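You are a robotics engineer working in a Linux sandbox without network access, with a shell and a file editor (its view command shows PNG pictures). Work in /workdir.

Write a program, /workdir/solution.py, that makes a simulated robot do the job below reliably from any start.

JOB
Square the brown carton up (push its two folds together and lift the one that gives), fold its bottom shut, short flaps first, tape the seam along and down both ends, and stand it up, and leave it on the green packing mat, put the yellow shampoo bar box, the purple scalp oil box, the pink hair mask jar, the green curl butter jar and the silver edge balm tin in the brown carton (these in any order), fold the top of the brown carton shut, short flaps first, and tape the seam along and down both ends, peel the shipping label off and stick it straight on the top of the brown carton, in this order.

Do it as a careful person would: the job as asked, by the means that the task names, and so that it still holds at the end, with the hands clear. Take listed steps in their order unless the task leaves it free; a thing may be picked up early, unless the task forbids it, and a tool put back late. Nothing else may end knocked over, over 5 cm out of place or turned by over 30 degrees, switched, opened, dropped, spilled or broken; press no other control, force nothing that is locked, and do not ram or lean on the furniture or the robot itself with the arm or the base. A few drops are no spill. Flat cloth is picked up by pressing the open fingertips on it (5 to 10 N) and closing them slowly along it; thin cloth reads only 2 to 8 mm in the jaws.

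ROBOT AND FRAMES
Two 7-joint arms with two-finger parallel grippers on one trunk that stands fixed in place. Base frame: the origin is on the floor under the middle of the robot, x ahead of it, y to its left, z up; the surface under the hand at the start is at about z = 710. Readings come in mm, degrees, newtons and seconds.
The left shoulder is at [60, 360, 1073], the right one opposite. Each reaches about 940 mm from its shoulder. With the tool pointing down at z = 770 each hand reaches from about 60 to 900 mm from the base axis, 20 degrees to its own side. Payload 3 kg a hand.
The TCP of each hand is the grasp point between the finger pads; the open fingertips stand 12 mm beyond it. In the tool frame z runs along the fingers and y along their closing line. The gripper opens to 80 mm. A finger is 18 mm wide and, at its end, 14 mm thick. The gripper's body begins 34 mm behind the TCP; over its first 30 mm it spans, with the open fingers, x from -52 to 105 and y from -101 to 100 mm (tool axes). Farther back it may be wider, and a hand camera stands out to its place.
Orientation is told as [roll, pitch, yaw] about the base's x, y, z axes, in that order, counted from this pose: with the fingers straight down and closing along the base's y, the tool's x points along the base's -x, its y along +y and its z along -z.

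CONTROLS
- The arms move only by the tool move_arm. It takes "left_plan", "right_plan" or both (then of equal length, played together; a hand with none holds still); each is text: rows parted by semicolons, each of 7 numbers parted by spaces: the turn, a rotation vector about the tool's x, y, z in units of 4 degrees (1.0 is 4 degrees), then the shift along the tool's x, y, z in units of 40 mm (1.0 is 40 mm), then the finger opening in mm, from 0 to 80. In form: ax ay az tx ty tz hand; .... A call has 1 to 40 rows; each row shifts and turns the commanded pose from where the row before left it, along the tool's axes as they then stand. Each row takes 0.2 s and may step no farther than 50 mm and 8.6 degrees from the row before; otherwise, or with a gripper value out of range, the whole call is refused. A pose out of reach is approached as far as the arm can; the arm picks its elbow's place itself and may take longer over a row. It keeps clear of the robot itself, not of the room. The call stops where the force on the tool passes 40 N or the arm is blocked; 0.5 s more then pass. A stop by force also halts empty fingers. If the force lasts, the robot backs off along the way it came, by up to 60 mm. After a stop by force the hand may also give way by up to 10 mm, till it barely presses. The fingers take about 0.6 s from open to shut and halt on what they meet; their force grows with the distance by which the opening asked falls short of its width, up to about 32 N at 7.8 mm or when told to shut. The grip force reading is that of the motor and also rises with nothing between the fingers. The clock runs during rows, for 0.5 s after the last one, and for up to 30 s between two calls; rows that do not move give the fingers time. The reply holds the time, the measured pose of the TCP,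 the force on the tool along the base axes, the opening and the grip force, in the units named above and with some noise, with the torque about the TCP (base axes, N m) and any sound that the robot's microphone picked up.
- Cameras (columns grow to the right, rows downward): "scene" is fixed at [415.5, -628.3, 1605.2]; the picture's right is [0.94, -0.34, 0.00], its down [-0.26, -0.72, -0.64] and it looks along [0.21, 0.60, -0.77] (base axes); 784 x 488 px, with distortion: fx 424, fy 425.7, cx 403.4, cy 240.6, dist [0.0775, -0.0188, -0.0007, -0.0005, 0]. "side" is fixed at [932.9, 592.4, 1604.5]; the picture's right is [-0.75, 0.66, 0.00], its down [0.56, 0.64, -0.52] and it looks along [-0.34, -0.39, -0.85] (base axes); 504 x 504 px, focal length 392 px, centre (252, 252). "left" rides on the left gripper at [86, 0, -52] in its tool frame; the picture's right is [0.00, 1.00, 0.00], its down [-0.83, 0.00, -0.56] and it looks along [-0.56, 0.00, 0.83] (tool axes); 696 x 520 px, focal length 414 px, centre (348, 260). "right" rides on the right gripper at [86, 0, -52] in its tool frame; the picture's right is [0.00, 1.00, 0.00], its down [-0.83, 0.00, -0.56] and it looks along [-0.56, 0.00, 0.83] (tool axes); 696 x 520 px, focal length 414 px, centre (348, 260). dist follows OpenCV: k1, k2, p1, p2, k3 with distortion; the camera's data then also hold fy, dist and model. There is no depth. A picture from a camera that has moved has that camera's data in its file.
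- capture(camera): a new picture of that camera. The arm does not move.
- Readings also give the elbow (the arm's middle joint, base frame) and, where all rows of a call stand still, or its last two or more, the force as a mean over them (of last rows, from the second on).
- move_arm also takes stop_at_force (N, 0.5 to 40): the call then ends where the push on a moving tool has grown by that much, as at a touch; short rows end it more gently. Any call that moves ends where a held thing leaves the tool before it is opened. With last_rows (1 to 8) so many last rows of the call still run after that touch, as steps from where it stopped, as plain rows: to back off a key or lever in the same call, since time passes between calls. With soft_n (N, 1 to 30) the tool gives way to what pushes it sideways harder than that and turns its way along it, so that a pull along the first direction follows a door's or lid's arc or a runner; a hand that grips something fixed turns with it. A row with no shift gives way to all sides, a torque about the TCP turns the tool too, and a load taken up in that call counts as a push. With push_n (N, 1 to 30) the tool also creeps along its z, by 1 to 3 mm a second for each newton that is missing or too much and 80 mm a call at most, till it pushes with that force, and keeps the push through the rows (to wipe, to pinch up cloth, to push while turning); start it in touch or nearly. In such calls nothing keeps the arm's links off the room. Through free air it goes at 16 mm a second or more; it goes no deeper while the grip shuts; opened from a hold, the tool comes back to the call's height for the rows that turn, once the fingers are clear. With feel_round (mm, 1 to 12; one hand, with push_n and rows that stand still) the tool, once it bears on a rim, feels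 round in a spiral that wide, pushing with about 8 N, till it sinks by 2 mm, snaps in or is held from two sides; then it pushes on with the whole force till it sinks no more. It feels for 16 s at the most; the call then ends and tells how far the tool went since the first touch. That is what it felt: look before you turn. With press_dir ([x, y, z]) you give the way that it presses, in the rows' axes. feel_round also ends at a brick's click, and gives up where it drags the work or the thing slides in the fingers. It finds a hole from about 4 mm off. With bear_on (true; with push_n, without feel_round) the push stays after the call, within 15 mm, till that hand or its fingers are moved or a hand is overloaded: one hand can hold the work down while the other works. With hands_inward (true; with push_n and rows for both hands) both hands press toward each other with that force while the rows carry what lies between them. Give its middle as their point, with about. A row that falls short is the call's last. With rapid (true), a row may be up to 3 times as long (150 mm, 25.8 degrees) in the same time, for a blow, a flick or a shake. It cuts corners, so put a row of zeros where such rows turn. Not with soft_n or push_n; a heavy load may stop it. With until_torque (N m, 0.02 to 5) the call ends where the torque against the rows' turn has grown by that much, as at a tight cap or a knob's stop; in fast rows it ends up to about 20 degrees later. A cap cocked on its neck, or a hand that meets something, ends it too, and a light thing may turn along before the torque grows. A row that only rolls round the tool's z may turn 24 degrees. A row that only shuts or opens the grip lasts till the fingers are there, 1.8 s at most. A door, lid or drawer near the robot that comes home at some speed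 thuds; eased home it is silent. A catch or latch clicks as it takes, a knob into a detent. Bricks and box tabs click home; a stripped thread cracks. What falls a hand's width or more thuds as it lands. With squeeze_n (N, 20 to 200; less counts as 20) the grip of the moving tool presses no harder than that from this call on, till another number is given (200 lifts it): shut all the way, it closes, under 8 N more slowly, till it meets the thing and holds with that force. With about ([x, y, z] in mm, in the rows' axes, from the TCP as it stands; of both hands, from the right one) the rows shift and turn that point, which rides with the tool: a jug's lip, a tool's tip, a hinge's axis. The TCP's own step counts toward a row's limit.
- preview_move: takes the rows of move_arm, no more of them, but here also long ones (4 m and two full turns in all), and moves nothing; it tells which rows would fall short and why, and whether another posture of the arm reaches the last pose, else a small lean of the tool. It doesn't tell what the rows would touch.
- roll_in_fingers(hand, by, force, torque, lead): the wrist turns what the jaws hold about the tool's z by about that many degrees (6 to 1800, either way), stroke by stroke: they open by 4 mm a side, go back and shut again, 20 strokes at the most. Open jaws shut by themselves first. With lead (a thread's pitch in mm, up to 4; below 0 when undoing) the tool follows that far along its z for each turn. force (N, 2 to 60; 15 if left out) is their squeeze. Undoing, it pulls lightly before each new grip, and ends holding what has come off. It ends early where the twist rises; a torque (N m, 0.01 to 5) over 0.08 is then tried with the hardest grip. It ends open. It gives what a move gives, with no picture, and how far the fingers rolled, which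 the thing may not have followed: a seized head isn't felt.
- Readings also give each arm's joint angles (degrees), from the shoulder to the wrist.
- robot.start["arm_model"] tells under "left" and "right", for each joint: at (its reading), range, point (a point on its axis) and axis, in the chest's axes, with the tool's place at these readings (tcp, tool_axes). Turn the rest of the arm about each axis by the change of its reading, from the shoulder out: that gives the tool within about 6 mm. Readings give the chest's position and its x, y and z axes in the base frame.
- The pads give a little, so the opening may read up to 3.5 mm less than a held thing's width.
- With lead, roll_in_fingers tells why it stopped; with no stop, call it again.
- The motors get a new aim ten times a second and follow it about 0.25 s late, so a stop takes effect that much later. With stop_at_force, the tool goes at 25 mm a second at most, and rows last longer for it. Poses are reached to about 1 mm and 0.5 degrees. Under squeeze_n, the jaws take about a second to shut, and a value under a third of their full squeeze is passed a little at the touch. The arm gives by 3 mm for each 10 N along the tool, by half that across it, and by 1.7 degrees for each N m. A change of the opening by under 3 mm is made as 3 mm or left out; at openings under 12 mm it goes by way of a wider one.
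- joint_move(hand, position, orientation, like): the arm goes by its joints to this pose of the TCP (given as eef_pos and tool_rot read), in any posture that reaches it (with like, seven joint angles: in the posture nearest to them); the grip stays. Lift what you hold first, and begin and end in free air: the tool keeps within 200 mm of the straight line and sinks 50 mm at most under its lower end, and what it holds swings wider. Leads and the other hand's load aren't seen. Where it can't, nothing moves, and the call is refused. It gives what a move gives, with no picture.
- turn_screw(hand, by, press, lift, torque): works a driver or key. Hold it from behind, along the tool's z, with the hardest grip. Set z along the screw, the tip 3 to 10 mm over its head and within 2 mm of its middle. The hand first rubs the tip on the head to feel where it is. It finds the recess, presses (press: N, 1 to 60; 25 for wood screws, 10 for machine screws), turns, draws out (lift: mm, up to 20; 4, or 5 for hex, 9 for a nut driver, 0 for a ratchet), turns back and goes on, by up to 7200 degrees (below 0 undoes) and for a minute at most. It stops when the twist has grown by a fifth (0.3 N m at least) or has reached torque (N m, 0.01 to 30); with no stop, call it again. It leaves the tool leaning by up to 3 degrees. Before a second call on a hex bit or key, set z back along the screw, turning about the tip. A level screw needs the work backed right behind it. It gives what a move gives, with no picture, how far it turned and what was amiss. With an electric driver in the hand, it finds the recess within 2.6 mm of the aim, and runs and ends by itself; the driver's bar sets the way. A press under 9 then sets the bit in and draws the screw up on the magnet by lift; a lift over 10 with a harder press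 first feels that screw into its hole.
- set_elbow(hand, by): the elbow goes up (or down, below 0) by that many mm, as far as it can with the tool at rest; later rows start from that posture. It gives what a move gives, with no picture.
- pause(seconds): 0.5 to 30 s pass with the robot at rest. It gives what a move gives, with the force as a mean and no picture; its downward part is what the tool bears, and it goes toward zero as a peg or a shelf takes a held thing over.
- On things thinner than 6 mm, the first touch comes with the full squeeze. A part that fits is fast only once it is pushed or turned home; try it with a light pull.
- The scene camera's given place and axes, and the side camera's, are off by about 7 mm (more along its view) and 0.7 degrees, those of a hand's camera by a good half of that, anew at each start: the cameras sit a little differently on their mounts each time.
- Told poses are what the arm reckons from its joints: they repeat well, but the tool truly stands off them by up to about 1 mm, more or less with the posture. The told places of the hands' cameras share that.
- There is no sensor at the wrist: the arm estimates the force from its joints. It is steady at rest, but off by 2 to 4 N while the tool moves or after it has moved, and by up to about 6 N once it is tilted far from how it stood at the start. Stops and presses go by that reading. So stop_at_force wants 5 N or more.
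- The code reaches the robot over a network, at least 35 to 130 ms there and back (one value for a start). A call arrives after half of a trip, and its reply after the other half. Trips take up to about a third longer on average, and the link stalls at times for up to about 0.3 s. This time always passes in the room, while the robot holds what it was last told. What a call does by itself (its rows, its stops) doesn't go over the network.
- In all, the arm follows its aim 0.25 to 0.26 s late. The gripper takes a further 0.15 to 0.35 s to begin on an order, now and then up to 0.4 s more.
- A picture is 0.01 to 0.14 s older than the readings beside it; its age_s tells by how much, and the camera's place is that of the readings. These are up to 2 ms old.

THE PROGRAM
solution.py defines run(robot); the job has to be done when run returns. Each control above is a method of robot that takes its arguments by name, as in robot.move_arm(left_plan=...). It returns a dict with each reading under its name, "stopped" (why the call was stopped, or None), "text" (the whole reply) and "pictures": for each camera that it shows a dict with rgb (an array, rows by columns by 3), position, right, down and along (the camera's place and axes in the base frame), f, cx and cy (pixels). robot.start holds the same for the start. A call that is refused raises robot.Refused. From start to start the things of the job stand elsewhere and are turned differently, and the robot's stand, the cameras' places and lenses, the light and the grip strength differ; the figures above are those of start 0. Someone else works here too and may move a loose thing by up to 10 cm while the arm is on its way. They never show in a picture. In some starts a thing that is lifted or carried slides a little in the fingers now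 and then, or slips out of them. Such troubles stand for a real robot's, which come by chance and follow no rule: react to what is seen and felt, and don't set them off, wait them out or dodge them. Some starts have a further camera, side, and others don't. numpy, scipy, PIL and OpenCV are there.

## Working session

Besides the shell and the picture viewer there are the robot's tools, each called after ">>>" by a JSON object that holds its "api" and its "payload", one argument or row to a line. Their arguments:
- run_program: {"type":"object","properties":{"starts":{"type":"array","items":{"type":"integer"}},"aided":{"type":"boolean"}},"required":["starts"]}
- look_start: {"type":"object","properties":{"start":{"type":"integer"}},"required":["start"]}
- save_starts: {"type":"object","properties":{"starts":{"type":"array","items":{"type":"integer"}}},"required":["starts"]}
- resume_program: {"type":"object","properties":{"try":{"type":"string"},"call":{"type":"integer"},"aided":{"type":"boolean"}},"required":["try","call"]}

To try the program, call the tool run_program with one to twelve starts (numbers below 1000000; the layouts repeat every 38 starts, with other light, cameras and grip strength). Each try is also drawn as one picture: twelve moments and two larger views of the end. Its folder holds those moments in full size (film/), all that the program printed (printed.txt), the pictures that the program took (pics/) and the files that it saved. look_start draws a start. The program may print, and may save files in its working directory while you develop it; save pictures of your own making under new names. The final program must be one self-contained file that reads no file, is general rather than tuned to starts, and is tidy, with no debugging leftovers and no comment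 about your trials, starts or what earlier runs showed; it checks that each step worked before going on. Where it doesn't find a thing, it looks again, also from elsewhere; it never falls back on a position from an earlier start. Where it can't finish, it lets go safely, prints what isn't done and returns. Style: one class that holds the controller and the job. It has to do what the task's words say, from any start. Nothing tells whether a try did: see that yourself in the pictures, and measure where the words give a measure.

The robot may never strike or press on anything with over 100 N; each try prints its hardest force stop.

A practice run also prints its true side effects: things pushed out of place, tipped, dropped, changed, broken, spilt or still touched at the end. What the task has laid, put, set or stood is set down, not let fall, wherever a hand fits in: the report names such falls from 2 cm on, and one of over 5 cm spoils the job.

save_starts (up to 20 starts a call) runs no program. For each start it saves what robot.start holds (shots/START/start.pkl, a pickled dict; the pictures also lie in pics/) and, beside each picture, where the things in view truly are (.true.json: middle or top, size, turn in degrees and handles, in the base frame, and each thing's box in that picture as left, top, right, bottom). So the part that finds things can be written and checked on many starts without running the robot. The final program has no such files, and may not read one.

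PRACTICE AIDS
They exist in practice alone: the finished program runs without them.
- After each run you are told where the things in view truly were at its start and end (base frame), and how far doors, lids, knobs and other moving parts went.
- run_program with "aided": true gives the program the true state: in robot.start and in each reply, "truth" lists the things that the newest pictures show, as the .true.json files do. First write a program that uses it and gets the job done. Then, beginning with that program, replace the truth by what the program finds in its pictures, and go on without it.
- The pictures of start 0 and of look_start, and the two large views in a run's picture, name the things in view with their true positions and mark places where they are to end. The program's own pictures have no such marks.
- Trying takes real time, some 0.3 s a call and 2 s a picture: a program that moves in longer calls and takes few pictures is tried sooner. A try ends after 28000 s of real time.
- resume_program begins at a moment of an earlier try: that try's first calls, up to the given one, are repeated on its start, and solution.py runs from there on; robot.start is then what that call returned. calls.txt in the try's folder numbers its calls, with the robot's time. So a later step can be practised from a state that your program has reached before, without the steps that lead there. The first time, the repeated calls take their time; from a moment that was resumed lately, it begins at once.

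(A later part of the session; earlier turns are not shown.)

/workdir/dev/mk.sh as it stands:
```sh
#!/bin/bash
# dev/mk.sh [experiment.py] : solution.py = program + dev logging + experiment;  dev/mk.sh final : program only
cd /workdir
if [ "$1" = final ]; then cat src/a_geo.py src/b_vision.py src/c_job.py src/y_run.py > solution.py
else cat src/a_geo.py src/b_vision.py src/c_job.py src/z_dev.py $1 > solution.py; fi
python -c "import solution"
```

```bash
cd /workdir && sed -n 421,740p src/c_job.py
```

```text
        for angle, height in ((0, 90), (15, 125), (30, 150), (45, 158), (60, 160), (75, 152), (90, 137)):
            frame = blend(middle, goal @ rz(-90), angle / 90)
            frame[2, 3] = MAT + height
            path.append(frame @ ry(angle) @ grip)
        self.go(path, step=20, swing=5)
        self.set_down('left', 18)
        self.go(jaws={'left': 40}, rest=1)
        self.go([raised(self.aim['left'], 40), shift(-50, 20, 60) @ self.aim['left']])
        self.carton = goal
        self.travel(shift(-30, 90, 70) @ self.parking(1))

    def erect(self):
        if self.shape == FLAT:
            self.align_flat()
            self.square_up()
        else:
            self.stand_bottom_up()

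    def fold_shorts(self):
        """Crease both short flaps as far in as they go, so that they stay down."""
        end = self.shape[0]
        frame = self.carton @ rz(-90) @ shift(0, 0, CREASE[end] - 4)
        deepest = {1: 158, -1: 158} if end == 'bottom' else {1: 108, -1: 135}
        angles = [0, 15, 30, 50, 70, 84, 90] + list(np.linspace(100, deepest[-1], 7))
        self.pair(lambda s: raised(short_push(frame, s, -12, 14), 90), opening=80)
        self.pair(lambda s: short_push(frame, s, -12, 14), step=25)
        self.pair(lambda s, a: short_push(frame, s, min(a, deepest[s])), angles, step=12)
        self.wait(4 if end == 'bottom' else 15)
        self.pair(lambda s, a: short_push(frame, s, min(a, deepest[s])), angles[-2:1:-1], step=15)
        self.pair(lambda s: raised(short_push(frame, s, 30), 80))

    def pinch_longs(self, spread):
        """Each hand takes one long flap. Returns the frame of the creases."""
        self.carton = facing(self.carton, 135)
        frame = self.carton @ shift(0, 0, CREASE[self.shape[0]])
        self.pair(lambda s: long_pinch(frame, -s, 130, spread), opening=50)
        self.pair(lambda s: long_pinch(frame, -s, 62, spread), step=25)
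        self.go(jaws=dict.fromkeys(HANDS, 0), rest=1)
        if not all(1.5 < self.opening(h) < 8 for h in HANDS):
            raise RuntimeError('the hands missed the long flaps')

    def swivel(self, kind, spreads):
        """Slide and turn the carton, held by both long flaps, to this spot on the mat."""
        goal, height = facing(self.spot(kind), 135), CREASE[self.shape[0]]
        self.pair(lambda s, t: long_pinch(raised(blend(self.carton, goal, t), height), -s, 62, np.interp(t, [0, 1], spreads)),
                  np.linspace(0, 1, 13)[1:])
        self.carton = goal

    def let_go_of_longs(self):
        self.go(jaws=dict.fromkeys(HANDS, 44))
        self.go(*[self.aim[h] @ shift(0, 0, -70) for h in HANDS])

    def stands(self, kind):
        goal = self.spot(kind)
        return apart(self.carton, goal) < 35 and abs(wrap(yaw_of(self.carton) - yaw_of(goal), 180)) < 14

    def bring_to(self, kind):
        """Turn the open carton to this spot, unless it stands there."""
        def carry():
            self.pinch_longs(spread)
            self.swivel(kind, (spread, 0.0))
            self.let_go_of_longs()

        spread = 8.0 * (self.shape[2] < 0)
        if not self.stands(kind):
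            self.until(lambda: self.see_carton() and self.stands(kind), carry)

    def fold_longs(self):
        """Crease the long flaps down onto the short ones. They spring back to a roof."""
        end = self.shape[0]
        frame = self.carton @ shift(0, 0, CREASE[end])
        angles = [-10, 0, 10, 20, 30, 45, 60, 75, 85, 92, 98]

        def push(side, angle, gap=0.0):
            if end == 'bottom':
                return outer_face(frame, side, WIDE, angle, 52 - angle / 12, 25, gap)
            return outer_face(frame, side, WIDE, angle, 62 - angle / 8, 35, gap, -35)

        def hold(z):
            return frame @ shift(-7, 33, z) @ rx(-12) @ shift(0, 0, 12) @ edgewise(1)

        if end == 'bottom':
            self.pair(lambda s: raised(push(s, -10, 12), 70), opening=80)
            self.pair(lambda s: push(s, -10, 12))
            self.pair(push, angles[:5], step=12)
            if max(norm(self.force(h)) for h in HANDS) > 22:
                raise RuntimeError('the long flaps jam on the short ones')
            self.pair(push, angles[5:], step=12)
        else:
            # Over the goods the short flaps do not stay flat, so one hand holds them until a long flap covers them.
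            self.go(hold(110), raised(push(-1, -15, 15), 70), jaws=dict.fromkeys(HANDS, 80))
            self.go(hold(50), push(-1, -15, 15))
            self.go(hold(-11), step=12)
            self.go(right=[push(-1, a) for a in angles], step=12)
            self.go([shift(0, 10, 0) @ hold(30), shift(0, 30, 0) @ hold(110), raised(push(1, -15, 15), 70), push(1, -15, 15)])
            self.go([push(1, a) for a in angles], step=12)
        self.wait(4)
        self.go(*[[push(s, a) for a in (90, 75, 60, 45)] + [raised(push(s, 40), 60)] for s in SIDES], step=15)

    # ------------------------------------------------------------------ taping

    def gun_grip(self, place, share=1.0):
        """The grasp on the handle, tilted left as far as the hand needs to stay over the label feeder, or a share of that."""
        def tilted(tilt):
            return place @ GUN_HANDLE @ rx(-tilt) @ inv(GUN_HANDLE) @ GUN_GRIP @ ry(1)

        for tilt in range(0, 21, 2):
            body = apply(inv(self.label) @ tilted(tilt), [(x, y, -34) for x in (-20, 20) for y in range(-101, 0, 10)])
            if not np.any((np.abs(body[:, :2] - FEEDER_MIDDLE) < 68).all(1) & (body[:, 2] < 2)):
                break
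        return tilted(tilt * share)

    def take_gun(self):
        """The place that it is first taken from is its home, to which it goes back even if it slips from the hand."""
        def grab():
            self.see_gun()
            grip = self.gun_grip(self.gun)
            self.go(right=grip @ shift(0, 0, -70), jaws={'right': 50})
            self.go(right=grip, step=20)
            self.go(jaws={'right': 0}, rest=4)
            if not self.holds('right'):
                raise RuntimeError('the hand missed the tape gun')
            if self.gun_home is None:
                self.gun_home = self.gun
            home = self.gun_grip(self.gun_home, 0.7)
            self.way_back['right'] = [shift(-30, 0, 160) @ home], home
            self.go(right=raised(grip, 40), step=15)
            if not 19 < self.opening('right') < 25:
                raise RuntimeError('the tape gun lies askew in the hand')

        self.until(lambda: self.holds('right'), grab)

    def put_gun_back(self):
        self.put_down('right', *self.way_back['right'])

    def gun_is_home(self):
        self.see_gun()
        return apart(self.gun, self.gun_home) < 30 and angle_between(self.gun, self.gun_home) < 15

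    def tidy_gun(self):
        if not self.gun_is_home():
            self.until(self.gun_is_home, lambda: (self.take_gun(), self.put_gun_back()))
        self.gun_home = None

    def tape_seam(self):
        """Run the gun up the far wall, along the seam and down the near wall, then tip it to cut the tape."""
        seam = self.carton @ shift(0, 0, CREASE[self.shape[0]]) @ rz(180)
        roller = GUN_ROLLER.copy()
        tail = -45
        last = [-135, tail, 0]
        slew = np.clip(0.05 * seam[1, 3], 0, 3)

        def gun(u, z, lean=0.0):
            return seam @ shift(u, 0, z) @ rz(slew * np.clip(u / LONG, -1, 1)) @ GUN_UPRIGHT @ rz(lean) @ shift(*-roller) @ GUN_GRIP

        def roll(*way, step=8, rest=0):
            last[:len(way[-1])] = way[-1]
            self.go(right=[gun(*w) for w in way], step=step, swing=3, rest=rest)
            if not 19 < self.opening('right') < 27:
                raise RuntimeError('the tape gun has shifted in the hand')

        def dab(z):
            """A steady push on the far wall would only twist the gun in the jaws; a quick one makes the tape take hold."""
            rips = self.sounds.count('rip')
            for u, up in ((-107, 0), (-103, 4), (-98, 2)):
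                for along in (-125, u, -125):
                    roll((along, z + up), step=30)
                if self.sounds.count('rip') > rips:
                    return

        def press_near(z):
            return seam @ shift(89, 0, z) @ ry(25) @ shift(-9, 0, 12) @ rz(180) @ DOWN

        def press_far(z, aside=0.0):
            return seam @ rz(180) @ shift(35, 20 + aside, z) @ rx(-25) @ shift(0, -9, 12) @ edgewise(1)

        self.take_gun()
        self.go(press_near(80), raised(self.gun @ GUN_GRIP, 190), jaws={'left': 68}, step=30)
        # The fingers close in step with the flaps that they push down, or one of them would drag the carton aside.
        for a in (52, 56, 60, 65, 70, 76):
            self.go(press_near(55 * cosd(a) + BOARD * sind(a)), jaws={'left': 2 * (WIDE - 55 * sind(a) + BOARD * cosd(a))}, step=12)
        self.jaws['left'] = 40
        self.bear_down('left', press_near, -3, 19, step=12)
        try:
            self.go(right=[shift(0, -220, 0) @ gun(-135, 0), gun(-135, tail + 5)], step=25)
            self.sounds.clear()
            for z in (tail, -30, -12):
                dab(z)
            if 'rip' not in self.sounds:
                raise RuntimeError('the tape did not take hold')
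            roll((-122, 28), (-96, 28), step=15, rest=2)
            free = self.force('right')[2]
            for _ in range(3):
                roll((-94, 10), step=4, rest=2)
                missing = 9 - (self.force('right')[2] - free)
                roller[0] -= np.clip(missing / 2.2, -5, 5)
                if abs(missing) < 3:
                    break
            roll((-70, 8, 8), (0, 8, 8), step=6)
            self.go([press_near(40), shift(0, 200, 60) @ press_near(40), press_far(70, 170)], step=25)
            roll((92, 8, 10), (96, 9.5, 35), step=6)
            self.go(press_far(40), jaws={'left': 80}, step=30)
            self.bear_down('left', press_far, -3, 17)
            roll((104, 9.5, 44), (115, 8, 50), (124, 2, 62), (126, -6, 78))
            roll((114, -6, 78), (109, -38, 78), step=4)
            self.sounds.clear()
            for lean in (48, 44, 40, 36):
                roll((113, -40, lean))
                if 'snap' in self.sounds:
                    break
        finally:
            u, z, lean = last
            if abs(u) > LONG and z < 9:
                self.move(right=[gun(np.sign(u) * 135, z + 2, min(lean, 48)), gun(np.sign(u) * 145, z + 20, min(lean, 48))], step=8, swing=3)
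            up = [raised(self.aim['left'], 63), shift(0, 200, 123) @ self.aim['left']]
            self.move(up, [raised(self.aim['right'], 50), shift(30, -190, 0) @ gun(np.clip(u * 1.2, -130, 130), 30, min(lean, 20))], step=25)
        self.put_gun_back()

    def seam_is_taped(self):
        """Look at the seam from before and from behind the carton: the tape has to run along it and down both ends."""
        end = self.shape[0]
        roof, shut = (end, 90, 52), (end, 90, 90)
        self.see_carton(shut, roof)
        top = self.carton @ shift(0, 0, CREASE[end])
        hand = HANDS[int(top[1, 3] < 0)]
        views, tails = list(self.views), []
        for frame, pose in ((top @ rz(180), shift(-100, 0, 100) @ ry(8)), (top, shift(-144, 0, 135) @ ry(-11))):
            views.append(self.look_from(hand, frame @ pose @ DOWN))
            tails += list(tape_shows(views[-1], frame @ shift(-LONG - BOARD, 0, 0) @ ry(90), (10, 30), 0.04))
            self.step_back()
        seam = np.any([tape_shows(v, raised(top, BOARD), range(-95, 96, 19)) for v in views], 0)
        self.shape = shut if seam.mean() > 0.5 else roof
        return seam.all() and all(tails)

    def tape(self):
        self.until(self.seam_is_taped, self.tape_seam)
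        self.tidy_gun()

    # ------------------------------------------------------------------ standing it up

    def stand_upright(self):
        """Tip the carton onto the left fingers, take its upper top flap with the right, and turn it over."""
        base = self.carton
        outer, height = WIDE + BOARD, CREASE['bottom'] + BOARD / 2

        def tipped(angle):
            return base @ shift(0, outer - 1.5, 0) @ rx(-angle) @ shift(0, 1.5 - outer, 0)

        def against(angle, point, normal, R):
            body = inv(base) @ tipped(angle)
            return base @ touch(apply(body, point), body[:3, :3] @ normal, R)

        def press(angle, gap):
            return against(angle, [0, outer - 16, height + gap], [0, 0, 1], edgewise(1, 22))

        def push(angle, gap=0.0):
            return against(angle, [0, -outer - gap, 162], [0, -1, 0], edgewise(-1, 45))

        def catch(angle, gap=0.0):
            if angle <= 50:
                return against(angle, [0, outer + gap, height - 22], [0, 1, 0], edgewise(1, 45))
            edge = apply(inv(base) @ tipped(angle), [0, outer, height])
            return base @ shift(*edge) @ edgewise(1, 45) @ shift(9, 0, 10)

        self.go(press(0, 50), raised(push(0, 40), 100), jaws=dict.fromkeys(HANDS, 80))
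        self.go(press(0, 5), push(0, 10), step=25)
        free = self.force('left')[2]
        self.go(press(0, -1.5), push(0, 1), step=4, rest=2)
        gap = -1.5 + np.clip((self.force('left')[2] - free - 5) * 0.3, -3, 3)
        angles = (0, 5, 10, 15, 20)
        self.go([press(a, gap) for a in angles], [push(a, 1 - a / 20) for a in angles], step=6)
        self.go([press(20, 40), shift(0, 130, 0) @ press(20, 40), shift(0, 40, 20) @ catch(41), catch(41)], step=25)
        self.go(right=[push(a) for a in (26, 32, 36, 39)], step=6)
        self.go(right=push(39, 50), step=20)
        self.go([catch(a) for a in (45, 50, 55, 60)], step=6)

        crease = shift(0, -WIDE - BOARD / 2, FLAP)
        grip = crease @ shift(0, 0, -61) @ ry(20) @ rx(180) @ DOWN
        held = tipped(60) @ crease @ rx(-22) @ inv(crease)
        self.go(right=[shift(0, -60, 90) @ held @ grip, held @ grip @ shift(0, 0, -60)], step=25)
        self.go(right=held @ grip, step=15)
        self.pinch_flap('right')
        self.go([shift(0, 45, 45) @ catch(60), shift(0, 110, 200) @ catch(60)], raised(self.aim['right'], 10), step=25)
        goal = self.spot('across')
        start, end = apply(held, [0, 0, 114]), goal[:3, 3] + [0, 0, 80]
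        path = []
        for t in np.linspace(0, 1, 7)[1:]:
            place = start * (1 - t) + end * t + [0, 0, 55 * sind(180 * t)]
            path.append(shift(*place) @ rz(yaw_of(base) * (1 - t) + 90 * t) @ rx(-82 - 98 * t) @ shift(0, 0, -114) @ grip)
        self.go(self.parking(1), path[0], step=30)
        self.go(right=path[1:], step=20, swing=5)
        self.set_down('right', 25)
        self.go(jaws={'right': 40}, rest=1)
        self.go(right=raised(self.aim['right'], 100))
        self.carton = goal

    # ------------------------------------------------------------------ filling

    def spread_longs(self):
        """Bend the long top flaps a little outward. The carton is turned for that, and back."""
        self.pinch_longs(0.0)
        self.swivel('along', (0.0, 0.0))
        frame = self.carton @ shift(0, 0, CREASE['top'])
        self.pair(lambda s, a: long_pinch(frame, -s, 62, a), (12, 24, 35), step=10, swing=4)
        self.wait(3)
        self.pair(lambda s, a: long_pinch(frame, -s, 62, a), (24, 12), step=10, swing=4)
        self.shape = SPREAD
        self.swivel('across', (12.0, 3.0))
        self.let_go_of_longs()

    def bend_shorts_out(self):
        """Lay the short top flaps flat outside, so that the hand gets down to the floor of the carton."""
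        frame = self.carton @ rz(-90) @ shift(0, 0, CREASE['top'] - 2)
        angles = [0, 15, 30, 45, 60, 75, 90, 100, 110, 120, 130, 140]
        self.pair(lambda s: raised(inner_face(frame, s, 0, 15), 100), opening=80)
        self.pair(lambda s: inner_face(frame, s, 0, 10), step=25)
        self.pair(lambda s, a: inner_face(frame, s, a), angles, step=12)
        self.wait(3)
        self.pair(lambda s, a: inner_face(frame, s, a), [125, 110, 95, 80, 65], step=15)
```

```bash
cd /workdir && sed -n 741,1010p src/c_job.py; cat src/y_run.py; cat src/z_dev.py; cat dev/sum.sh
```

```text
    def room(self, name, grip, held=False):
        """How far the left arm in this grasp stays from the carton, the other goods and what stands behind the mat."""
        balls = arm_spheres(grip, self.gape(name) if not held else self.sizes[name][1])
        if balls is None:
            return -np.inf
        if held:
            length, _, height = self.sizes[name]
            balls = np.vstack([balls, [*grip[:3, 3] - [0, 0, height / 2], np.hypot(length, height) / 2]])
        boxes = [(self.carton @ shift(0, 0, 90), [LONG + 5, WIDE + 22, 90]),
                 (self.carton @ shift(0, 0, 106), [LONG + FLAP + 4, WIDE + 4, 12]),
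                 (shift(self.mat[0] + 200, self.mat[1] - 115, TABLE) @ ry(36) @ shift(100, 0, 160), [100, 215, 170])]
        boxes += [(raised(T, -self.sizes[n][2] / 2), np.array(self.sizes[n]) / 2 * (1 if 'box' in n else [0.9, 0.9, 1]))
                  for n, T in self.goods.items() if n != name]
        return min([clearance(balls, *box) for box in boxes] + [(balls[:, 2] - balls[:, 3]).min() - TABLE + 12])

    def gape(self, name):
        return min(self.sizes[name][1] + 28, 80)

    def plan_pick(self, name, place, leans=(LEAN, 0, 22, 30, 38, -13, -22, -30), tilts=(0, -12, 12, -22, 22)):
        """The score, yaw, lean and tilt of the best grasp: one with room, and like the one that loading needs."""
        length, width, _ = self.sizes[name]
        yaws = np.arange(-360, 361, 180) + yaw_of(place) if length > width else np.arange(-240, 121, 15)
        plans = [(-np.inf, 0, LEAN, 0)]
        for yaw, lean, tilt in itertools.product(filter(lambda a: wrist_allows(place, a), yaws), leans, tilts):
            grip = grasp(place, yaw, lean, tilt)
            room = self.room(name, grip) if arm_spheres(self.over(grip)) is not None else -np.inf
            score = min(room, 20) + min(room - 8, 0) - 0.35 * abs(lean - LEAN) - 0.6 * abs(tilt) - 0.02 * abs(yaw)
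            plans.append((score, yaw, lean, tilt))
        return max(plans)

    @staticmethod
    def over(grip):
        """A pose well above a grasp, drawn in toward the shoulder where the arm is stretched."""
        away = grip[:2, 3] - SHOULDER[:2]
        return shift(*(-away / norm(away) * np.clip(norm(away) - 760, 0, 60)), 200) @ grip

    def midway(self, yaw):
        """A pose high over the goods, with the hand turned half way to this yaw."""
        return shift(min(self.carton[0, 3] - 40, 600), self.carton[1, 3] + 290, 985) @ rz(yaw / 2) @ DOWN

    def carry(self, name, start, goal):
        """Carry one of the goods upright and low, round the others, between grasps given as x, y, yaw, lean and tilt."""
        def pose(key, lift):
            return grasp(shift(*key[:2], TABLE + lift + self.sizes[name][2]), *key[2:])

        def lowest(key):
            return next((lift for lift in range(55, 230, 15) if self.room(name, pose(key, lift), True) > 8), 1000)

        def way(via):
            keys = [start]
            for a, b in ((start, via), (via, goal)):
                keys += list(np.linspace(a, b, int((np.abs(b - a) / [24, 24, 7, 7, 7]).max()) + 2)[1:])
            lifts = ndimage.maximum_filter1d([lowest(key) for key in keys], 3)
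            near = sum(norm(key[:2] - T[:2, 3]) < 60 for key in keys for n, T in self.goods.items() if n != name)
            return lifts.sum() + 100 * near, [pose(key, min(lift, 230)) for key, lift in zip(keys, lifts)]

        start, goal = np.array(start, float), np.array(goal, float)
        spots = [(start[:2] + goal[:2]) / 2] + [(x, goal[1] + y) for x in (450, 550, 650, 750) for y in (0, 80, 160)]
        vias = [np.r_[spot, start[2] + share * (goal[2] - start[2]), start[3:]] for spot in spots for share in (0, 0.5)]
        self.go(min(map(way, vias), key=lambda w: w[0])[1], step=36)

    def pick(self, name, make_room=True):
        """Grip one of the goods with the left hand. Returns the x, y, yaw, lean and tilt of the grasp."""
        self.see_good(name)
        score, *pose = self.plan_pick(name, self.goods[name])
        if score == -np.inf:
            raise RuntimeError('the %s is out of reach' % name)
        grip = grasp(self.goods[name], *pose)
        neighbours = [n for n, T in self.goods.items() if n != name and apart(T, grip) < 75]
        if make_room and neighbours and self.room(name, grip) < 0:
            self.set_aside(neighbours[0], self.pick(neighbours[0], False))
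            return self.pick(name, False)
        self.go([self.midway(pose[0]), self.over(grip), raised(grip, 45)], jaws={'left': self.gape(name)})
        self.go(grip, step=15, stop_at_force=10)
        self.go(jaws={'left': 0}, rest=1)
        if abs(self.opening('left') - self.sizes[name][1] + 1.5) > 5:
            raise RuntimeError('the hand missed the %s' % name)
        self.way_back['left'] = [self.midway(pose[0]), self.over(grip)], grip
        return (*grip[:2, 3], *pose)

    def set_aside(self, name, start):
        """Put the thing that the hand has gripped down on a free spot, where it can be taken with ease."""
        def merit(plan):
            place, yaw = plan
            return min(self.room(name, grasp(place, yaw, *start[3:])), self.plan_pick(name, place, [LEAN], [0])[0])

        spots = [(self.mat[0] + x, self.mat[1] + 172, MAT) for x in range(-115, 60, 35)] + self.vacated
        spots = [raised(shift(*p), self.sizes[name][2]) for p in spots]
        place, yaw = max(((p @ rz(a), a) for p in spots for a in range(-195, 121, 15) if wrist_allows(p, a)), key=merit)
        grip = grasp(place, yaw, *start[3:])
        self.carry(name, start, (*place[:2, 3], yaw, *start[3:]))
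        self.put_down('left', [raised(grip, 50)], grip)
        self.go([self.over(grip), self.midway(yaw)])
        self.goods[name] = place

    def load(self, name):
        """Take one of the goods and set it down in its place in the carton."""
        start = self.pick(name)
        if abs(start[3] - LEAN) > 18 or start[4]:
            self.set_aside(name, start)
            start = self.pick(name)
        along, slant, lowest = SLOTS[name]
        _, width, height = self.sizes[name]
        if name == 'green jar' and self.sizes['yellow box'] != GOODS['yellow box']:
            along, slant = -along, -slant

        def slot(z, y=along, tilt=slant):
            return self.carton @ rz(-90) @ shift(7, y, z - MAT) @ rx(tilt) @ ry(LEAN) @ DOWN

        passing = MAT + CREASE['top'] + 27 + height
        expected = lowest + height - GOODS[name][2]
        self.carry(name, start, (*slot(passing, 255)[:2, 3], yaw_of(self.carton) - 90, LEAN, 0))
        self.follow_carton()
        self.go([slot(passing, 215, 0), slot(passing, 80, 0), slot(passing - 5)], step=36)
        self.go(slot(expected + 35), step=15)
        self.move(slot(lowest), step=5, stop_at_force=6)
        if not self.holds('left') or self.aim['left'][2, 3] > expected + 28:
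            raise RuntimeError('the %s did not go into the carton' % name)
        self.go(jaws={'left': width + 8}, rest=1)
        self.note_packed(name)
        self.go([slot(830), slot(970)], step=25)

    def note_packed(self, name):
        place = self.goods.pop(name)
        self.vacated.append((*place[:2, 3], place[2, 3] - self.sizes[name][2]))
        self.packed.append(name)

    def is_packed(self, name):
        """Whether this thing was let go in the carton, or else has slipped from the hand and shows in it."""
        self.see_carton()
        if name in self.goods:
            view = self.look_from('left', self.carton @ rz(-90) @ shift(20, 0, 270) @ ry(22) @ DOWN)
            score, place, _ = max((find_good(view, name, self.carton[:2, 3], 130, MAT + z) for z in (6, 40)), key=lambda f: f[0])
            if score > 0.55 and (np.abs(apply(inv(self.carton), place[:3, 3])[:2]) < [LONG, WIDE]).all():
                self.note_packed(name)
            self.step_back()
        return name in self.packed

    def fill(self):
        self.until(lambda: self.see_carton() == SPREAD, self.spread_longs)
        self.bring_to('across')
        self.until(lambda: self.flaps_are(OPEN_WIDE, SPREAD), self.bend_shorts_out)
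        for name in GOODS:
            if name not in self.goods:
                self.see_good(name)
        for name in SLOTS:
            self.until(lambda: self.is_packed(name), lambda: self.load(name), 4)

    def raise_shorts(self):
        """Get under the short flaps, which lie flat outside, and bring them upright."""
        frame = self.carton @ rz(-90) @ shift(0, 0, CREASE['top'] - 4)

        def under(side, angle, gap=0.0, out=0.0, up=0.0):
            return outer_face(frame @ shift(0, side * out, up), side, LONG, angle, 64, np.interp(angle, [-60, 20], [35, 25]), gap)

        self.pair(lambda s: under(s, -88, 4, 28, 150), opening=80)
        self.pair(lambda s, out: under(s, -88, 4, out), [28, 0], step=25)
        self.pair(under, [-80, -65, -50, -35, -15, 0, 15, 30, 45], step=10)
        self.wait(3)
        self.pair(lambda s, v: under(s, *v), [(25,), (5,), (-15, 10), (-15, 10, 20, 90)], step=20)

    # ------------------------------------------------------------------ label

    def peel_label(self):
        """Scoop the overhanging end of the label up between the open fingers, pinch it, and draw the label off."""
        self.see_label()
        # The edge of the label has to meet the lower pad above its groove, in which it would stick.
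        scoop = (-68, -21), (-50, -21), (-50, -12), (-47.5, -1), (-41, 10), (-35, 17), (-30, 20)
        self.go(self.parking(1), lower_tip(self.label, -68, 100, 80), jaws={'left': 8, 'right': 80})
        self.go(right=lower_tip(self.label, -68, 20, 80), step=25)
        self.go(right=[lower_tip(self.label, x, z, 80) for x, z in scoop], step=8)
        for opening in (60, 40, 20, 0):
            self.go(right=lower_tip(self.label, *scoop[-1], opening), jaws={'right': opening}, step=4, rest=1)
        self.go(right=[lower_tip(self.label, x, z) for x, z in ((-20, 50), (0, 80), (0, 170))], step=10)

    def stick_label(self):
        """Lay the label along the right half of the top, and press it on."""
        top = self.carton @ shift(-3, -33, CREASE['top'] + 2)

        def dab(x, z):
            return top @ shift(x + 3, 10, z) @ rz(-15) @ rx(-30) @ shift(0, -9, 12) @ edgewise(1)

        self.peel_label()
        self.go(right=[lower_tip(top, 0, 150, 0, 50), lower_tip(top, 4, 98, 0, 45)], step=25)
        self.go(right=[lower_tip(top, x, z, 0, 45) for x, z in ((4, 80), (-16, 56), (-27, 34), (-31, 20))], step=5)
        # The glue holds on to the lower finger, so the other hand keeps the label down while that finger draws out.
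        self.go([shift(30, 150, 40) @ dab(40, 20), dab(40, 20), dab(40, 6)], step=30)
        self.bear_down('left', lambda z: dab(40, z), -2, 9, step=2)
        self.go(right=lower_tip(top, -31, 20, 16, 45), jaws={'right': 16}, step=4, rest=2)
        self.go(right=[lower_tip(top, x, z, 16, 45) for x, z in ((-55, 19), (-70, 21))], step=6)
        self.move(right=[top @ shift(0, y, z) @ inv(top) @ self.aim['right'] for y, z in ((-60, 25), (-200, 170))])
        for x in (0, -38):
            self.go([raised(self.aim['left'], 14), dab(x, 12), dab(x, 5)], step=20)
            self.bear_down('left', lambda z: dab(x, z), -2, 9, step=2)
        self.go([dab(-38, 30), shift(0, 150, 130) @ dab(0, 30)])

    def label_is_on(self):
        """Whether the label lies on the top, along the seam."""
        self.see_carton()
        top = self.carton @ shift(0, 0, CREASE['top'] + BOARD)
        view = self.look_down('right', top[:2, 3])
        fits = [fit_label(view, top @ shift(x, y, 0)) for x in (-15, 0, 15) for y in (-40, -25)]
        steps, place = max(fits, key=lambda fit: fit[0].sum())
        self.step_back()
        return np.sort(steps)[1] > 0.15 and abs(wrap(yaw_of(place) - yaw_of(top), 90)) < 10

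    def is_on_mat(self):
        corners = apply(self.carton, rectangle((-LONG - BOARD, LONG + BOARD), (-WIDE - BOARD, WIDE + BOARD)))
        return (np.abs(corners[:, :2] - self.mat) < MAT_HALF).all()

    def push_onto_mat(self):
        """A carton that was drawn over the near edge of the mat, to be within reach, is pushed back."""
        goal = on_mat(self.mat[0] - 22, self.carton[1, 3])

        def push(frame, gap=0.0):
            return frame @ shift(-LONG - BOARD - 9 - gap, 0, CREASE['top'] - 12) @ DOWN

        self.go(right=raised(push(self.carton, 15), 90), jaws={'right': 80})
        self.go(right=push(self.carton, 15), step=20)
        self.go(right=[push(blend(self.carton, goal, t)) for t in (0, 0.5, 1)], step=6, swing=2)
        self.go(right=[push(goal, 20), raised(push(goal, 20), 90)], step=20)
        self.carton = goal

    # ------------------------------------------------------------------ the job

    def stand_up(self):
        self.until(lambda: self.see_carton(FLAT, LYING, TUBE) == TUBE, self.erect, 6)

    def fold_bottom(self):
        self.bring_to('tube')
        self.until(lambda: self.flaps_are(BOTTOM_SHORTS, TUBE), self.fold_shorts)
        self.bring_to('along')
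        self.until(lambda: self.flaps_are(BOTTOM_ROOF, BOTTOM_SHORTS), self.fold_longs)

    def turn_upright(self):
        def is_upright():
            self.see_carton(UPRIGHT, BOTTOM_SHUT)
            self.shape = UPRIGHT if abs(yaw_of(self.carton)) > 45 else BOTTOM_SHUT
            return self.shape == UPRIGHT

        self.until(is_upright, self.stand_upright)

    def fold_top(self):
        self.until(lambda: self.flaps_are(SPREAD, OPEN_WIDE), self.raise_shorts)
        self.until(lambda: self.flaps_are(TOP_SHORTS, SPREAD), self.fold_shorts)
        self.bring_to('along')
        self.until(lambda: self.flaps_are(TOP_ROOF, TOP_SHORTS), self.fold_longs)

    def put_label_on(self):
        self.until(self.label_is_on, self.stick_label)

    def leave_on_mat(self):
        if not self.is_on_mat():
            self.until(lambda: self.see_carton() and self.is_on_mat(), self.push_onto_mat)

    def run(self):
        steps = [('find the things', self.survey), ('square the carton up', self.stand_up), ('fold the bottom', self.fold_bottom),
                 ('tape the bottom', self.tape), ('stand the carton up', self.turn_upright), ('put the goods in', self.fill),
                 ('fold the top', self.fold_top), ('tape the top', self.tape), ('stick the label on', self.put_label_on),
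                 ('leave the carton on the mat', self.leave_on_mat)]
        while steps:
            try:
                steps[0][1]()
            except (RuntimeError, self.robot.Refused) as trouble:
                with contextlib.suppress(RuntimeError, self.robot.Refused):
                    self.draw_clear()
                print('Stopped, as %s. Not done: %s.' % (trouble, ', '.join(name for name, _ in steps)))
                return
            steps.pop(0)
        print('The carton is packed, taped and labelled.')


def run(robot):
    Packer(robot).run()

import pickle, sys, traceback
NAMES = {'silver tin': 'silver edge balm tin', 'yellow box': 'yellow shampoo bar box', 'pink jar': 'pink hair mask jar', 'purple box': 'purple scalp oil box', 'green jar': 'green curl butter jar'}
def r1(v, n=0): return str(np.round(np.asarray(v, float), n).tolist() if n else np.round(np.asarray(v, float)).astype(int).tolist()).replace(' ', '')
class Aided(Packer):
    """logs only; truth (if any) is never used for control"""
    count = 0
    def __init__(s, robot):
        super().__init__(robot); s.logf = open('log.txt', 'w'); s.known = {}; s.fresh = {}; s.calls = 0; s.learn()
    def log(s, *a): print(*a, file=s.logf, flush=True)
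    def learn(s, reply=None):
        s.fresh = {t['name']: t for t in (reply or s.now).get('truth') or []}
        for n, t in s.fresh.items():
            if n in s.known and 'carton' not in n and 'gun' not in n and 'centre' in t and t['centre'][2] < 750 and s.known[n]['centre'][2] < 750 and norm(np.subtract(t['centre'], s.known[n]['centre'])) > 5:
                s.log('MOVED', n, r1(s.known[n]['centre']), r1(t['centre']), t.get('tilt'))
        s.known.update(s.fresh)
    def state(s):
        d = s.fresh; c = d.get('brown carton'); g = d.get('red tape gun')
        o = ['C%s y%.0f t%.0f' % (r1(c['centre']), c['yaw'], c['tilt'])] if c else []
        o += sorted(''.join(w[0] for w in n.split()[2:]) + '=%.0f' % t['now'] for n, t in d.items() if 'now' in t and abs(t['now']) > 1.5 and n[13:] not in ('back wall',))
        if g and g['centre'][2] > 741: o.append('G%s t%.0f' % (r1(g['centre']), g['tilt']))
        g = d.get('shipping label')
        if g and abs(g['centre'][2] - 785) > 1: o.append('LAB%s y%.0f t%.0f' % (r1(g['centre']), g['yaw'], g['tilt']))
        return ' '.join(o)
    def where(s):
        f = sys._getframe(2)
        while f.f_code.co_name in ('move', 'go', 'pair', 'roll', '<lambda>', 'wait', 'note', 'lift', 'travel', '<listcomp>', 'look_from', 'look_down', 'picture'): f = f.f_back
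        return '%s:%d' % (f.f_code.co_name, f.f_lineno)
    def note(s, reply):
        super().note(reply); s.learn(); s.calls += 1
        extra = [l for l in reply['text'].split('\n') if not l.startswith(('left_', 'right_', 'time', 'chest', 'left joints', 'right joints', 'stops so', 'pict', 'truth'))]
        s.log('%4.0f #%d %-18s' % (reply['time_s'], s.calls, s.where()), ' | '.join('%s F%s M%s o%.1f' % (r1(reply[h + '_eef_pos']), r1(s.force(h)), r1(s.moment(h)[1], 2), s.opening(h)) for h in HANDS), s.state(), ' '.join(extra)[:200])
        if sys._getframe(1).f_code.co_name == 'travel': s.log('      JM', s.was, '->', r1(reply['left_joint angles']), r1(reply['right_joint angles']), '%.1f' % (reply['time_s'] - s.t0))
        s.was = r1(reply['left_joint angles']) + r1(reply['right_joint angles']); s.t0 = reply['time_s']
        if reply['stopped'] and 'as much as was asked' not in reply['text'] or 'short' in reply['text']:
            s.log('      q', r1(reply['left_joint angles']), r1(reply['right_joint angles']))
    def shot(s, cam, tag):
        r = s.robot.capture(camera=cam); s.learn(r); p = r['pictures'][cam]; s.calls += 1
        s.count += 1; name = '%03d_%s_%s' % (s.count, tag.replace('_', '-').replace(' ', '-'), cam)
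        cv2.imwrite(name + '.png', np.asarray(p['rgb'])[:, :, ::-1])
        pickle.dump({'pic': {k: p[k] for k in p if k != 'rgb'}, 'truth': r.get('truth'), 'tool': {h: s.tool(h) for h in HANDS}, 'guess': s.carton, 'shape': s.shape, 'mat': s.mat, 'mounts': s.mounts,
                     'state': {k: v for k, v in vars(s).items() if k in ('mat', 'mounts', 'carton', 'shape', 'skew', 'gun', 'gun_home', 'label', 'goods', 'sizes', 'packed', 'vacated')}, 'call': s.calls}, open(name + '.pkl', 'wb'))
        return p
    def picture(s, hand):
        view = read_picture(s.shot(hand, s.where().split(':')[0]), hand); view.pose = view.told @ s.mounts[hand]
        return view
    def see_carton(s, *shapes):
        old = s.carton; r = super().see_carton(*shapes)
        s.log('LOOK %d' % s.count, s.shape, r1(s.carton[:2, 3]), '%.1f' % yaw_of(s.carton), 'skew %.0f' % s.skew, 'off', r1((s.carton - old)[:2, 3]), '%.0f' % wrap(yaw_of(s.carton) - yaw_of(old), 180), s.state())
        return r
    def follow_carton(s):
        old = s.carton; super().follow_carton(); s.log('FOLLOW', r1((s.carton - old)[:2, 3], 1), '%.1f' % wrap(yaw_of(s.carton) - yaw_of(old)))
    def seek(s, hand, name, *a):
        n0 = s.count; r = super().seek(hand, name, *a); t = s.known.get({'tape gun': 'red tape gun', 'label': 'shipping label'}.get(name) or NAMES[name])
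        s.log('SEEK %d' % s.count, name, s.count - n0, r1(r[0][:3, 3]), '%.0f' % yaw_of(r[0]), 'tilt %.0f' % np.degrees(np.arccos(min(r[0][2, 2], 1))), r[1:], 'err %s' % r1(r[0][:2, 3] - t['centre'][:2], 1) if t else '')
        return r
    def until(s, done, action, tries=3):
        def act():
            try: action()
            except RuntimeError as e:
                at = [(f.name, f.lineno) for f in traceback.extract_tb(e.__traceback__)[1:] if f.name not in ('<lambda>', 'go', 'pair', 'until', 'act')][:3]
                s.log('TROUBLE', e, at); print('%.0f' % s.now['time_s'], str(e)[:110].replace('a hand did not get where it was sent', ''), at[-1]); raise
        def check():
            ok = done()
            if not ok and done.__name__ not in ('<lambda>',) or not ok and action.__name__ not in ('erect', '<lambda>', 'grab'): s.log('UNDONE', action.__name__); print('%.0f' % s.now['time_s'], 'undone', action.__name__)
            return ok
        super().until(check, act, tries)
    def survey(s):
        super().survey(); t = s.known.get('green packing mat')
        s.log('MAT', r1(s.mat, 1), t and t['top'])
def run(robot):
    b = Aided(robot); b.run()
    b.log('END', r1(b.mat, 1), [r1(M[:3, 3], 1) for M in b.mounts.values()])
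    b.shot('scene', 'end')
#!/bin/bash
# dev/sum.sh RUNNO : troubles and end state of each start
for d in /workdir/runs/$1_*; do echo "== ${d##*/} $(tail -1 $d/printed.txt | cut -c1-90)"; grep "TROUBLE\|UNDONE" $d/log.txt | sed 's/a hand did not get where it was sent//; s/ (the readings.*measured one//; s/; the commanded pose is now the measured one//; s/the force on the tool//' | cut -c1-170; done
```

```bash
cd /workdir && cp -r src v/src_1026 && dev/mk.sh && ls runs | tail -3
```

```text
086_start148
087_start132
087_start147
```

>>> {"api": "run_program", "payload": {
  "starts": [134,147,148,152,153,154,155,156,157,158,159,160],
  "aided": true
}}

```text
start 134: the program ran to its end; ended at 886 s after 454 calls; force stops 0; side effects: none; picture: runs/088_start134/film.png
truly, at the start (base frame, mm): brown carton middle [710.0, 91.0, 714.0], turned -180.0 degrees; green packing mat top [710.0, 105.0, 712.0], turned -90.0 degrees; yellow shampoo bar box middle [677.0, 552.0, 725.0], turned -147.0 degrees; brown carton inside top [709.0, 135.0, 790.0], turned -180.0 degrees; purple scalp oil box middle [902.0, 491.0, 727.0], turned 148.0 degrees; pink hair mask jar middle [852.0, 365.0, 731.0], turned -124.0 degrees; green curl butter jar middle [663.0, 363.0, 731.0], turned -79.0 degrees; silver edge balm tin middle [582.0, 404.0, 724.0], turned 96.0 degrees; shipping label middle [561.0, -364.0, 785.0], turned -90.0 degrees; brown carton right top flap middle [530.0, 5.0, 716.0], turned to -0.0 degrees (shut 90.0, open 0.0); brown carton back top flap middle [560.0, 1.0, 723.0], turned to 0.0 degrees (shut 90.0, open 0.0); brown carton right wall middle [529.0, 90.0, 716.0], turned to 2.0 degrees (shut 90.0, open 0.0); brown carton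 back wall middle [560.0, 90.0, 723.0], turned to 178.0 degrees (shut 90.0, open 0.0); brown carton right bottom flap middle [529.0, 175.0, 716.0], turned to -0.0 degrees (shut 90.0, open 0.0); brown carton back bottom flap middle [559.0, 179.0, 723.0], turned to 0.0 degrees (shut 90.0, open 0.0); brown carton front top flap middle [710.0, 2.0, 714.0], turned to 0.0 degrees (shut 90.0, open 0.0)
truly, at the end (base frame, mm): brown carton middle [687.0, -48.0, 764.0], turned 177.0 degrees; green packing mat top [710.0, 105.0, 712.0], turned -90.0 degrees; yellow shampoo bar box middle [621.0, 38.0, 734.0], turned -93.0 degrees; brown carton inside top [691.0, 28.0, 720.0], turned 177.0 degrees; purple scalp oil box middle [696.0, 33.0, 774.0], turned -93.0 degrees; pink hair mask jar middle [693.0, 33.0, 736.0], turned -127.0 degrees; shipping label middle [687.0, -4.0, 817.0], turned -93.0 degrees; brown carton front top flap middle [689.0, -10.0, 815.0], turned to 90.2 degrees (shut 90.0, open 0.0); brown carton back top flap middle [686.0, 67.0, 815.0], turned to 90.1 degrees (shut 90.0, open 0.0); brown carton back wall middle [688.0, 105.0, 764.0], turned to 92.6 degrees (shut 90.0, open 0.0); red tape gun middle [748.0, -198.0, 739.0], turned 6.0 degrees; brown carton right top flap middle [619.0, 33.0, 811.0], turned to 89.9 degrees (shut 90.0, open 0.0); label feeder middle [587.0, -364.0, 747.0], turned -90.0 degrees; brown carton left top flap middle [756.0, 24.0, 811.0], turned to 89.9 degrees (shut 90.0, open 0.0); brown carton right wall middle [581.0, 34.0, 764.0], turned to 87.4 degrees (shut 90.0, open 0.0); brown carton front bottom flap middle [689.0, -10.0, 714.0], turned to 90.0 degrees (shut 90.0, open 0.0)
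truly, parts that move: brown carton right top flap turns from 90 (shut) to 0 (open) degrees: -0 at the start, -141.4 to 104.6 on the way, 89.9 at the end; brown carton back top flap turns from 90 (shut) to 0 (open) degrees: 0 at the start, -34.3 to 90.3 on the way, 90.1 at the end; brown carton right wall turns from 90 (shut) to 0 (open) degrees: 2 at the start, 2 to 135 on the way, 87.4 at the end; brown carton back wall turns from 90 (shut) to 0 (open) degrees: 178 at the start, 45 to 178 on the way, 92.6 at the end; brown carton right bottom flap turns from 90 (shut) to 0 (open) degrees: -0 at the start, -0 to 149.9 on the way, 89.7 at the end; brown carton back bottom flap turns from 90 (shut) to 0 (open) degrees: 0 at the start, -1.9 to 90.3 on the way, 90 at the end; brown carton front top flap turns from 90 (shut) to 0 (open) degrees: 0 at the start, -34.1 to 90.5 on the way, 90.2 at the end; brown carton left top flap turns from 90 (shut) to 0 (open) degrees: 0 at the start, -142.3 to 133.6 on the way, 89.9 at the end
435  (stopped in row 4 (left hand): the held thing left the tool; the commande ('carry', 1446)
The carton is packed, taped and labelled.

start 147: the program ran to its end; ended at 846 s after 508 calls; force stops 0; side effects: none; picture: runs/088_start147/film.png
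truly, at the start (base frame, mm): brown carton middle [477.0, 106.0, 714.0], turned -6.0 degrees; green packing mat top [610.0, 55.0, 712.0], turned -90.0 degrees; yellow shampoo bar box middle [570.0, 358.0, 725.0], turned -139.0 degrees; brown carton inside top [473.0, 62.0, 790.0], turned -6.0 degrees; purple scalp oil box middle [697.0, 382.0, 727.0], turned -116.0 degrees; pink hair mask jar middle [443.0, 322.0, 731.0], turned -14.0 degrees; green curl butter jar middle [605.0, 497.0, 731.0], turned 114.0 degrees; silver edge balm tin middle [510.0, 449.0, 724.0], turned 84.0 degrees; shipping label middle [491.0, -393.0, 785.0], turned -111.0 degrees; brown carton back bottom flap middle [618.0, 3.0, 723.0], turned to 0.0 degrees (shut 90.0, open 0.0); brown carton right bottom flap middle [648.0, 4.0, 716.0], turned to -0.0 degrees (shut 90.0, open 0.0); brown carton back wall middle [626.0, 92.0, 723.0], turned to 178.0 degrees (shut 90.0, open 0.0); carton leaflet middle [881.0, 84.0, 843.0], turned -89.0 degrees; brown carton right top flap middle [664.0, 174.0, 716.0], turned to -0.0 degrees (shut 90.0, open 0.0); brown carton back top flap middle [635.0, 180.0, 723.0], turned to 0.0 degrees (shut 90.0, open 0.0); brown carton left top flap middle [455.0, 194.0, 720.0], turned to 0.0 degrees (shut 90.0, open 0.0)
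truly, at the end (base frame, mm): brown carton middle [526.0, -6.0, 764.0], turned 88.0 degrees; green packing mat top [610.0, 55.0, 712.0], turned -90.0 degrees; yellow shampoo bar box middle [570.0, 358.0, 725.0], turned -139.0 degrees; brown carton inside top [602.0, -9.0, 720.0], turned 88.0 degrees; purple scalp oil box middle [697.0, 382.0, 727.0], turned -116.0 degrees; pink hair mask jar middle [443.0, 322.0, 731.0], turned -14.0 degrees; green curl butter jar middle [605.0, 497.0, 731.0], turned 114.0 degrees; silver edge balm tin middle [616.0, 140.0, 737.0], turned 18.0 degrees; shipping label middle [491.0, -393.0, 785.0], turned -111.0 degrees; brown carton right top flap middle [607.0, 139.0, 816.0], turned to -82.2 degrees (shut 90.0, open 0.0); brown carton left top flap middle [598.0, -151.0, 816.0], turned to -82.3 degrees (shut 90.0, open 0.0); brown carton front top flap middle [518.0, -6.0, 852.0], turned to -11.5 degrees (shut 90.0, open 0.0); brown carton right wall middle [607.0, 101.0, 764.0], turned to 87.4 degrees (shut 90.0, open 0.0); brown carton left wall middle [598.0, -113.0, 764.0], turned to 87.4 degrees (shut 90.0, open 0.0); brown carton back top flap middle [687.0, -6.0, 852.0], turned to -11.6 degrees (shut 90.0, open 0.0); red tape gun middle [689.0, -237.0, 739.0], turned 0.0 degrees
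truly, parts that move: brown carton back bottom flap turns from 90 (shut) to 0 (open) degrees: 0 at the start, -2.3 to 90.4 on the way, 90 at the end; brown carton right bottom flap turns from 90 (shut) to 0 (open) degrees: -0 at the start, -0.1 to 155.4 on the way, 89.8 at the end; brown carton back wall turns from 90 (shut) to 0 (open) degrees: 178 at the start, 45 to 178 on the way, 92.6 at the end; brown carton right top flap turns from 90 (shut) to 0 (open) degrees: -0 at the start, -142.5 to -0 on the way, -82.2 at the end; brown carton back top flap turns from 90 (shut) to 0 (open) degrees: 0 at the start, -34.4 to 2.9 on the way, -11.6 at the end; brown carton left top flap turns from 90 (shut) to 0 (open) degrees: 0 at the start, -142.6 to 0.4 on the way, -82.3 at the end; brown carton front top flap turns from 90 (shut) to 0 (open) degrees: 0 at the start, -33.7 to 1.8 on the way, -11.5 at the end; brown carton left wall turns from 90 (shut) to 0 (open) degrees: 2 at the start, 2 to 135 on the way, 87.4 at the end
432  (stopped in row 6 (left hand): the held thing left the tool; the commande ('load', 1500)
569 the silver tin is nowhere to be seen ('see_good', 970)
700 the silver tin is nowhere to be seen ('see_good', 970)
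826 the silver tin is nowhere to be seen ('see_good', 970)
Stopped, as the silver tin is nowhere to be seen. Not done: put the goods in, fold the top, tape the top, stick the label on, leave the carton on the mat.

start 148: the program ran to its end; ended at 851 s after 427 calls; force stops 0; side effects: none; picture: runs/088_start148/film.png
truly, at the start (base frame, mm): brown carton middle [643.0, 117.0, 714.0], turned -89.0 degrees; green packing mat top [610.0, 55.0, 712.0], turned -90.0 degrees; yellow shampoo bar box middle [551.0, 345.0, 725.0], turned -137.0 degrees; brown carton inside top [599.0, 116.0, 790.0], turned -89.0 degrees; purple scalp oil box middle [834.0, 362.0, 727.0], turned -17.0 degrees; pink hair mask jar middle [523.0, 436.0, 731.0], turned 158.0 degrees; green curl butter jar middle [678.0, 366.0, 731.0], turned 60.0 degrees; silver edge balm tin middle [391.0, 177.0, 724.0], turned -86.0 degrees; shipping label middle [476.0, -404.0, 785.0], turned -78.0 degrees; brown carton back bottom flap middle [557.0, -35.0, 723.0], turned to 0.0 degrees (shut 90.0, open 0.0); brown carton right bottom flap middle [561.0, -65.0, 716.0], turned to -0.0 degrees (shut 90.0, open 0.0); brown carton back wall middle [646.0, -33.0, 723.0], turned to 178.0 degrees (shut 90.0, open 0.0); brown carton left bottom flap middle [558.0, 145.0, 720.0], turned to 0.0 degrees (shut 90.0, open 0.0); red tape gun middle [582.0, -247.0, 739.0], turned -1.0 degrees; brown carton front bottom flap middle [554.0, 115.0, 714.0], turned to 0.0 degrees (shut 90.0, open 0.0); brown carton left wall middle [643.0, 147.0, 720.0], turned to 2.0 degrees (shut 90.0, open 0.0)
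truly, at the end (base frame, mm): brown carton middle [616.0, -98.0, 764.0], turned -179.0 degrees; green packing mat top [610.0, 55.0, 712.0], turned -90.0 degrees; yellow shampoo bar box middle [544.0, -15.0, 734.0], turned 92.0 degrees; brown carton inside top [615.0, -21.0, 720.0], turned -179.0 degrees; purple scalp oil box middle [617.0, -19.0, 774.0], turned 90.0 degrees; pink hair mask jar middle [616.0, -12.0, 736.0], turned -110.0 degrees; green curl butter jar middle [550.0, -14.0, 770.0], turned 151.0 degrees; silver edge balm tin middle [674.0, -11.0, 733.0], turned 7.0 degrees; shipping label middle [614.0, -52.0, 817.0], turned -89.0 degrees; brown carton front top flap middle [615.0, -59.0, 815.0], turned to 90.2 degrees (shut 90.0, open 0.0); red tape gun middle [585.0, -250.0, 739.0], turned -1.0 degrees; brown carton back top flap middle [608.0, 18.0, 815.0], turned to 90.1 degrees (shut 90.0, open 0.0); brown carton back wall middle [607.0, 56.0, 764.0], turned to 92.6 degrees (shut 90.0, open 0.0); brown carton right top flap middle [543.0, -20.0, 811.0], turned to 89.9 degrees (shut 90.0, open 0.0); label feeder middle [501.0, -399.0, 747.0], turned -78.0 degrees; brown carton left top flap middle [680.0, -21.0, 811.0], turned to 89.9 degrees (shut 90.0, open 0.0)
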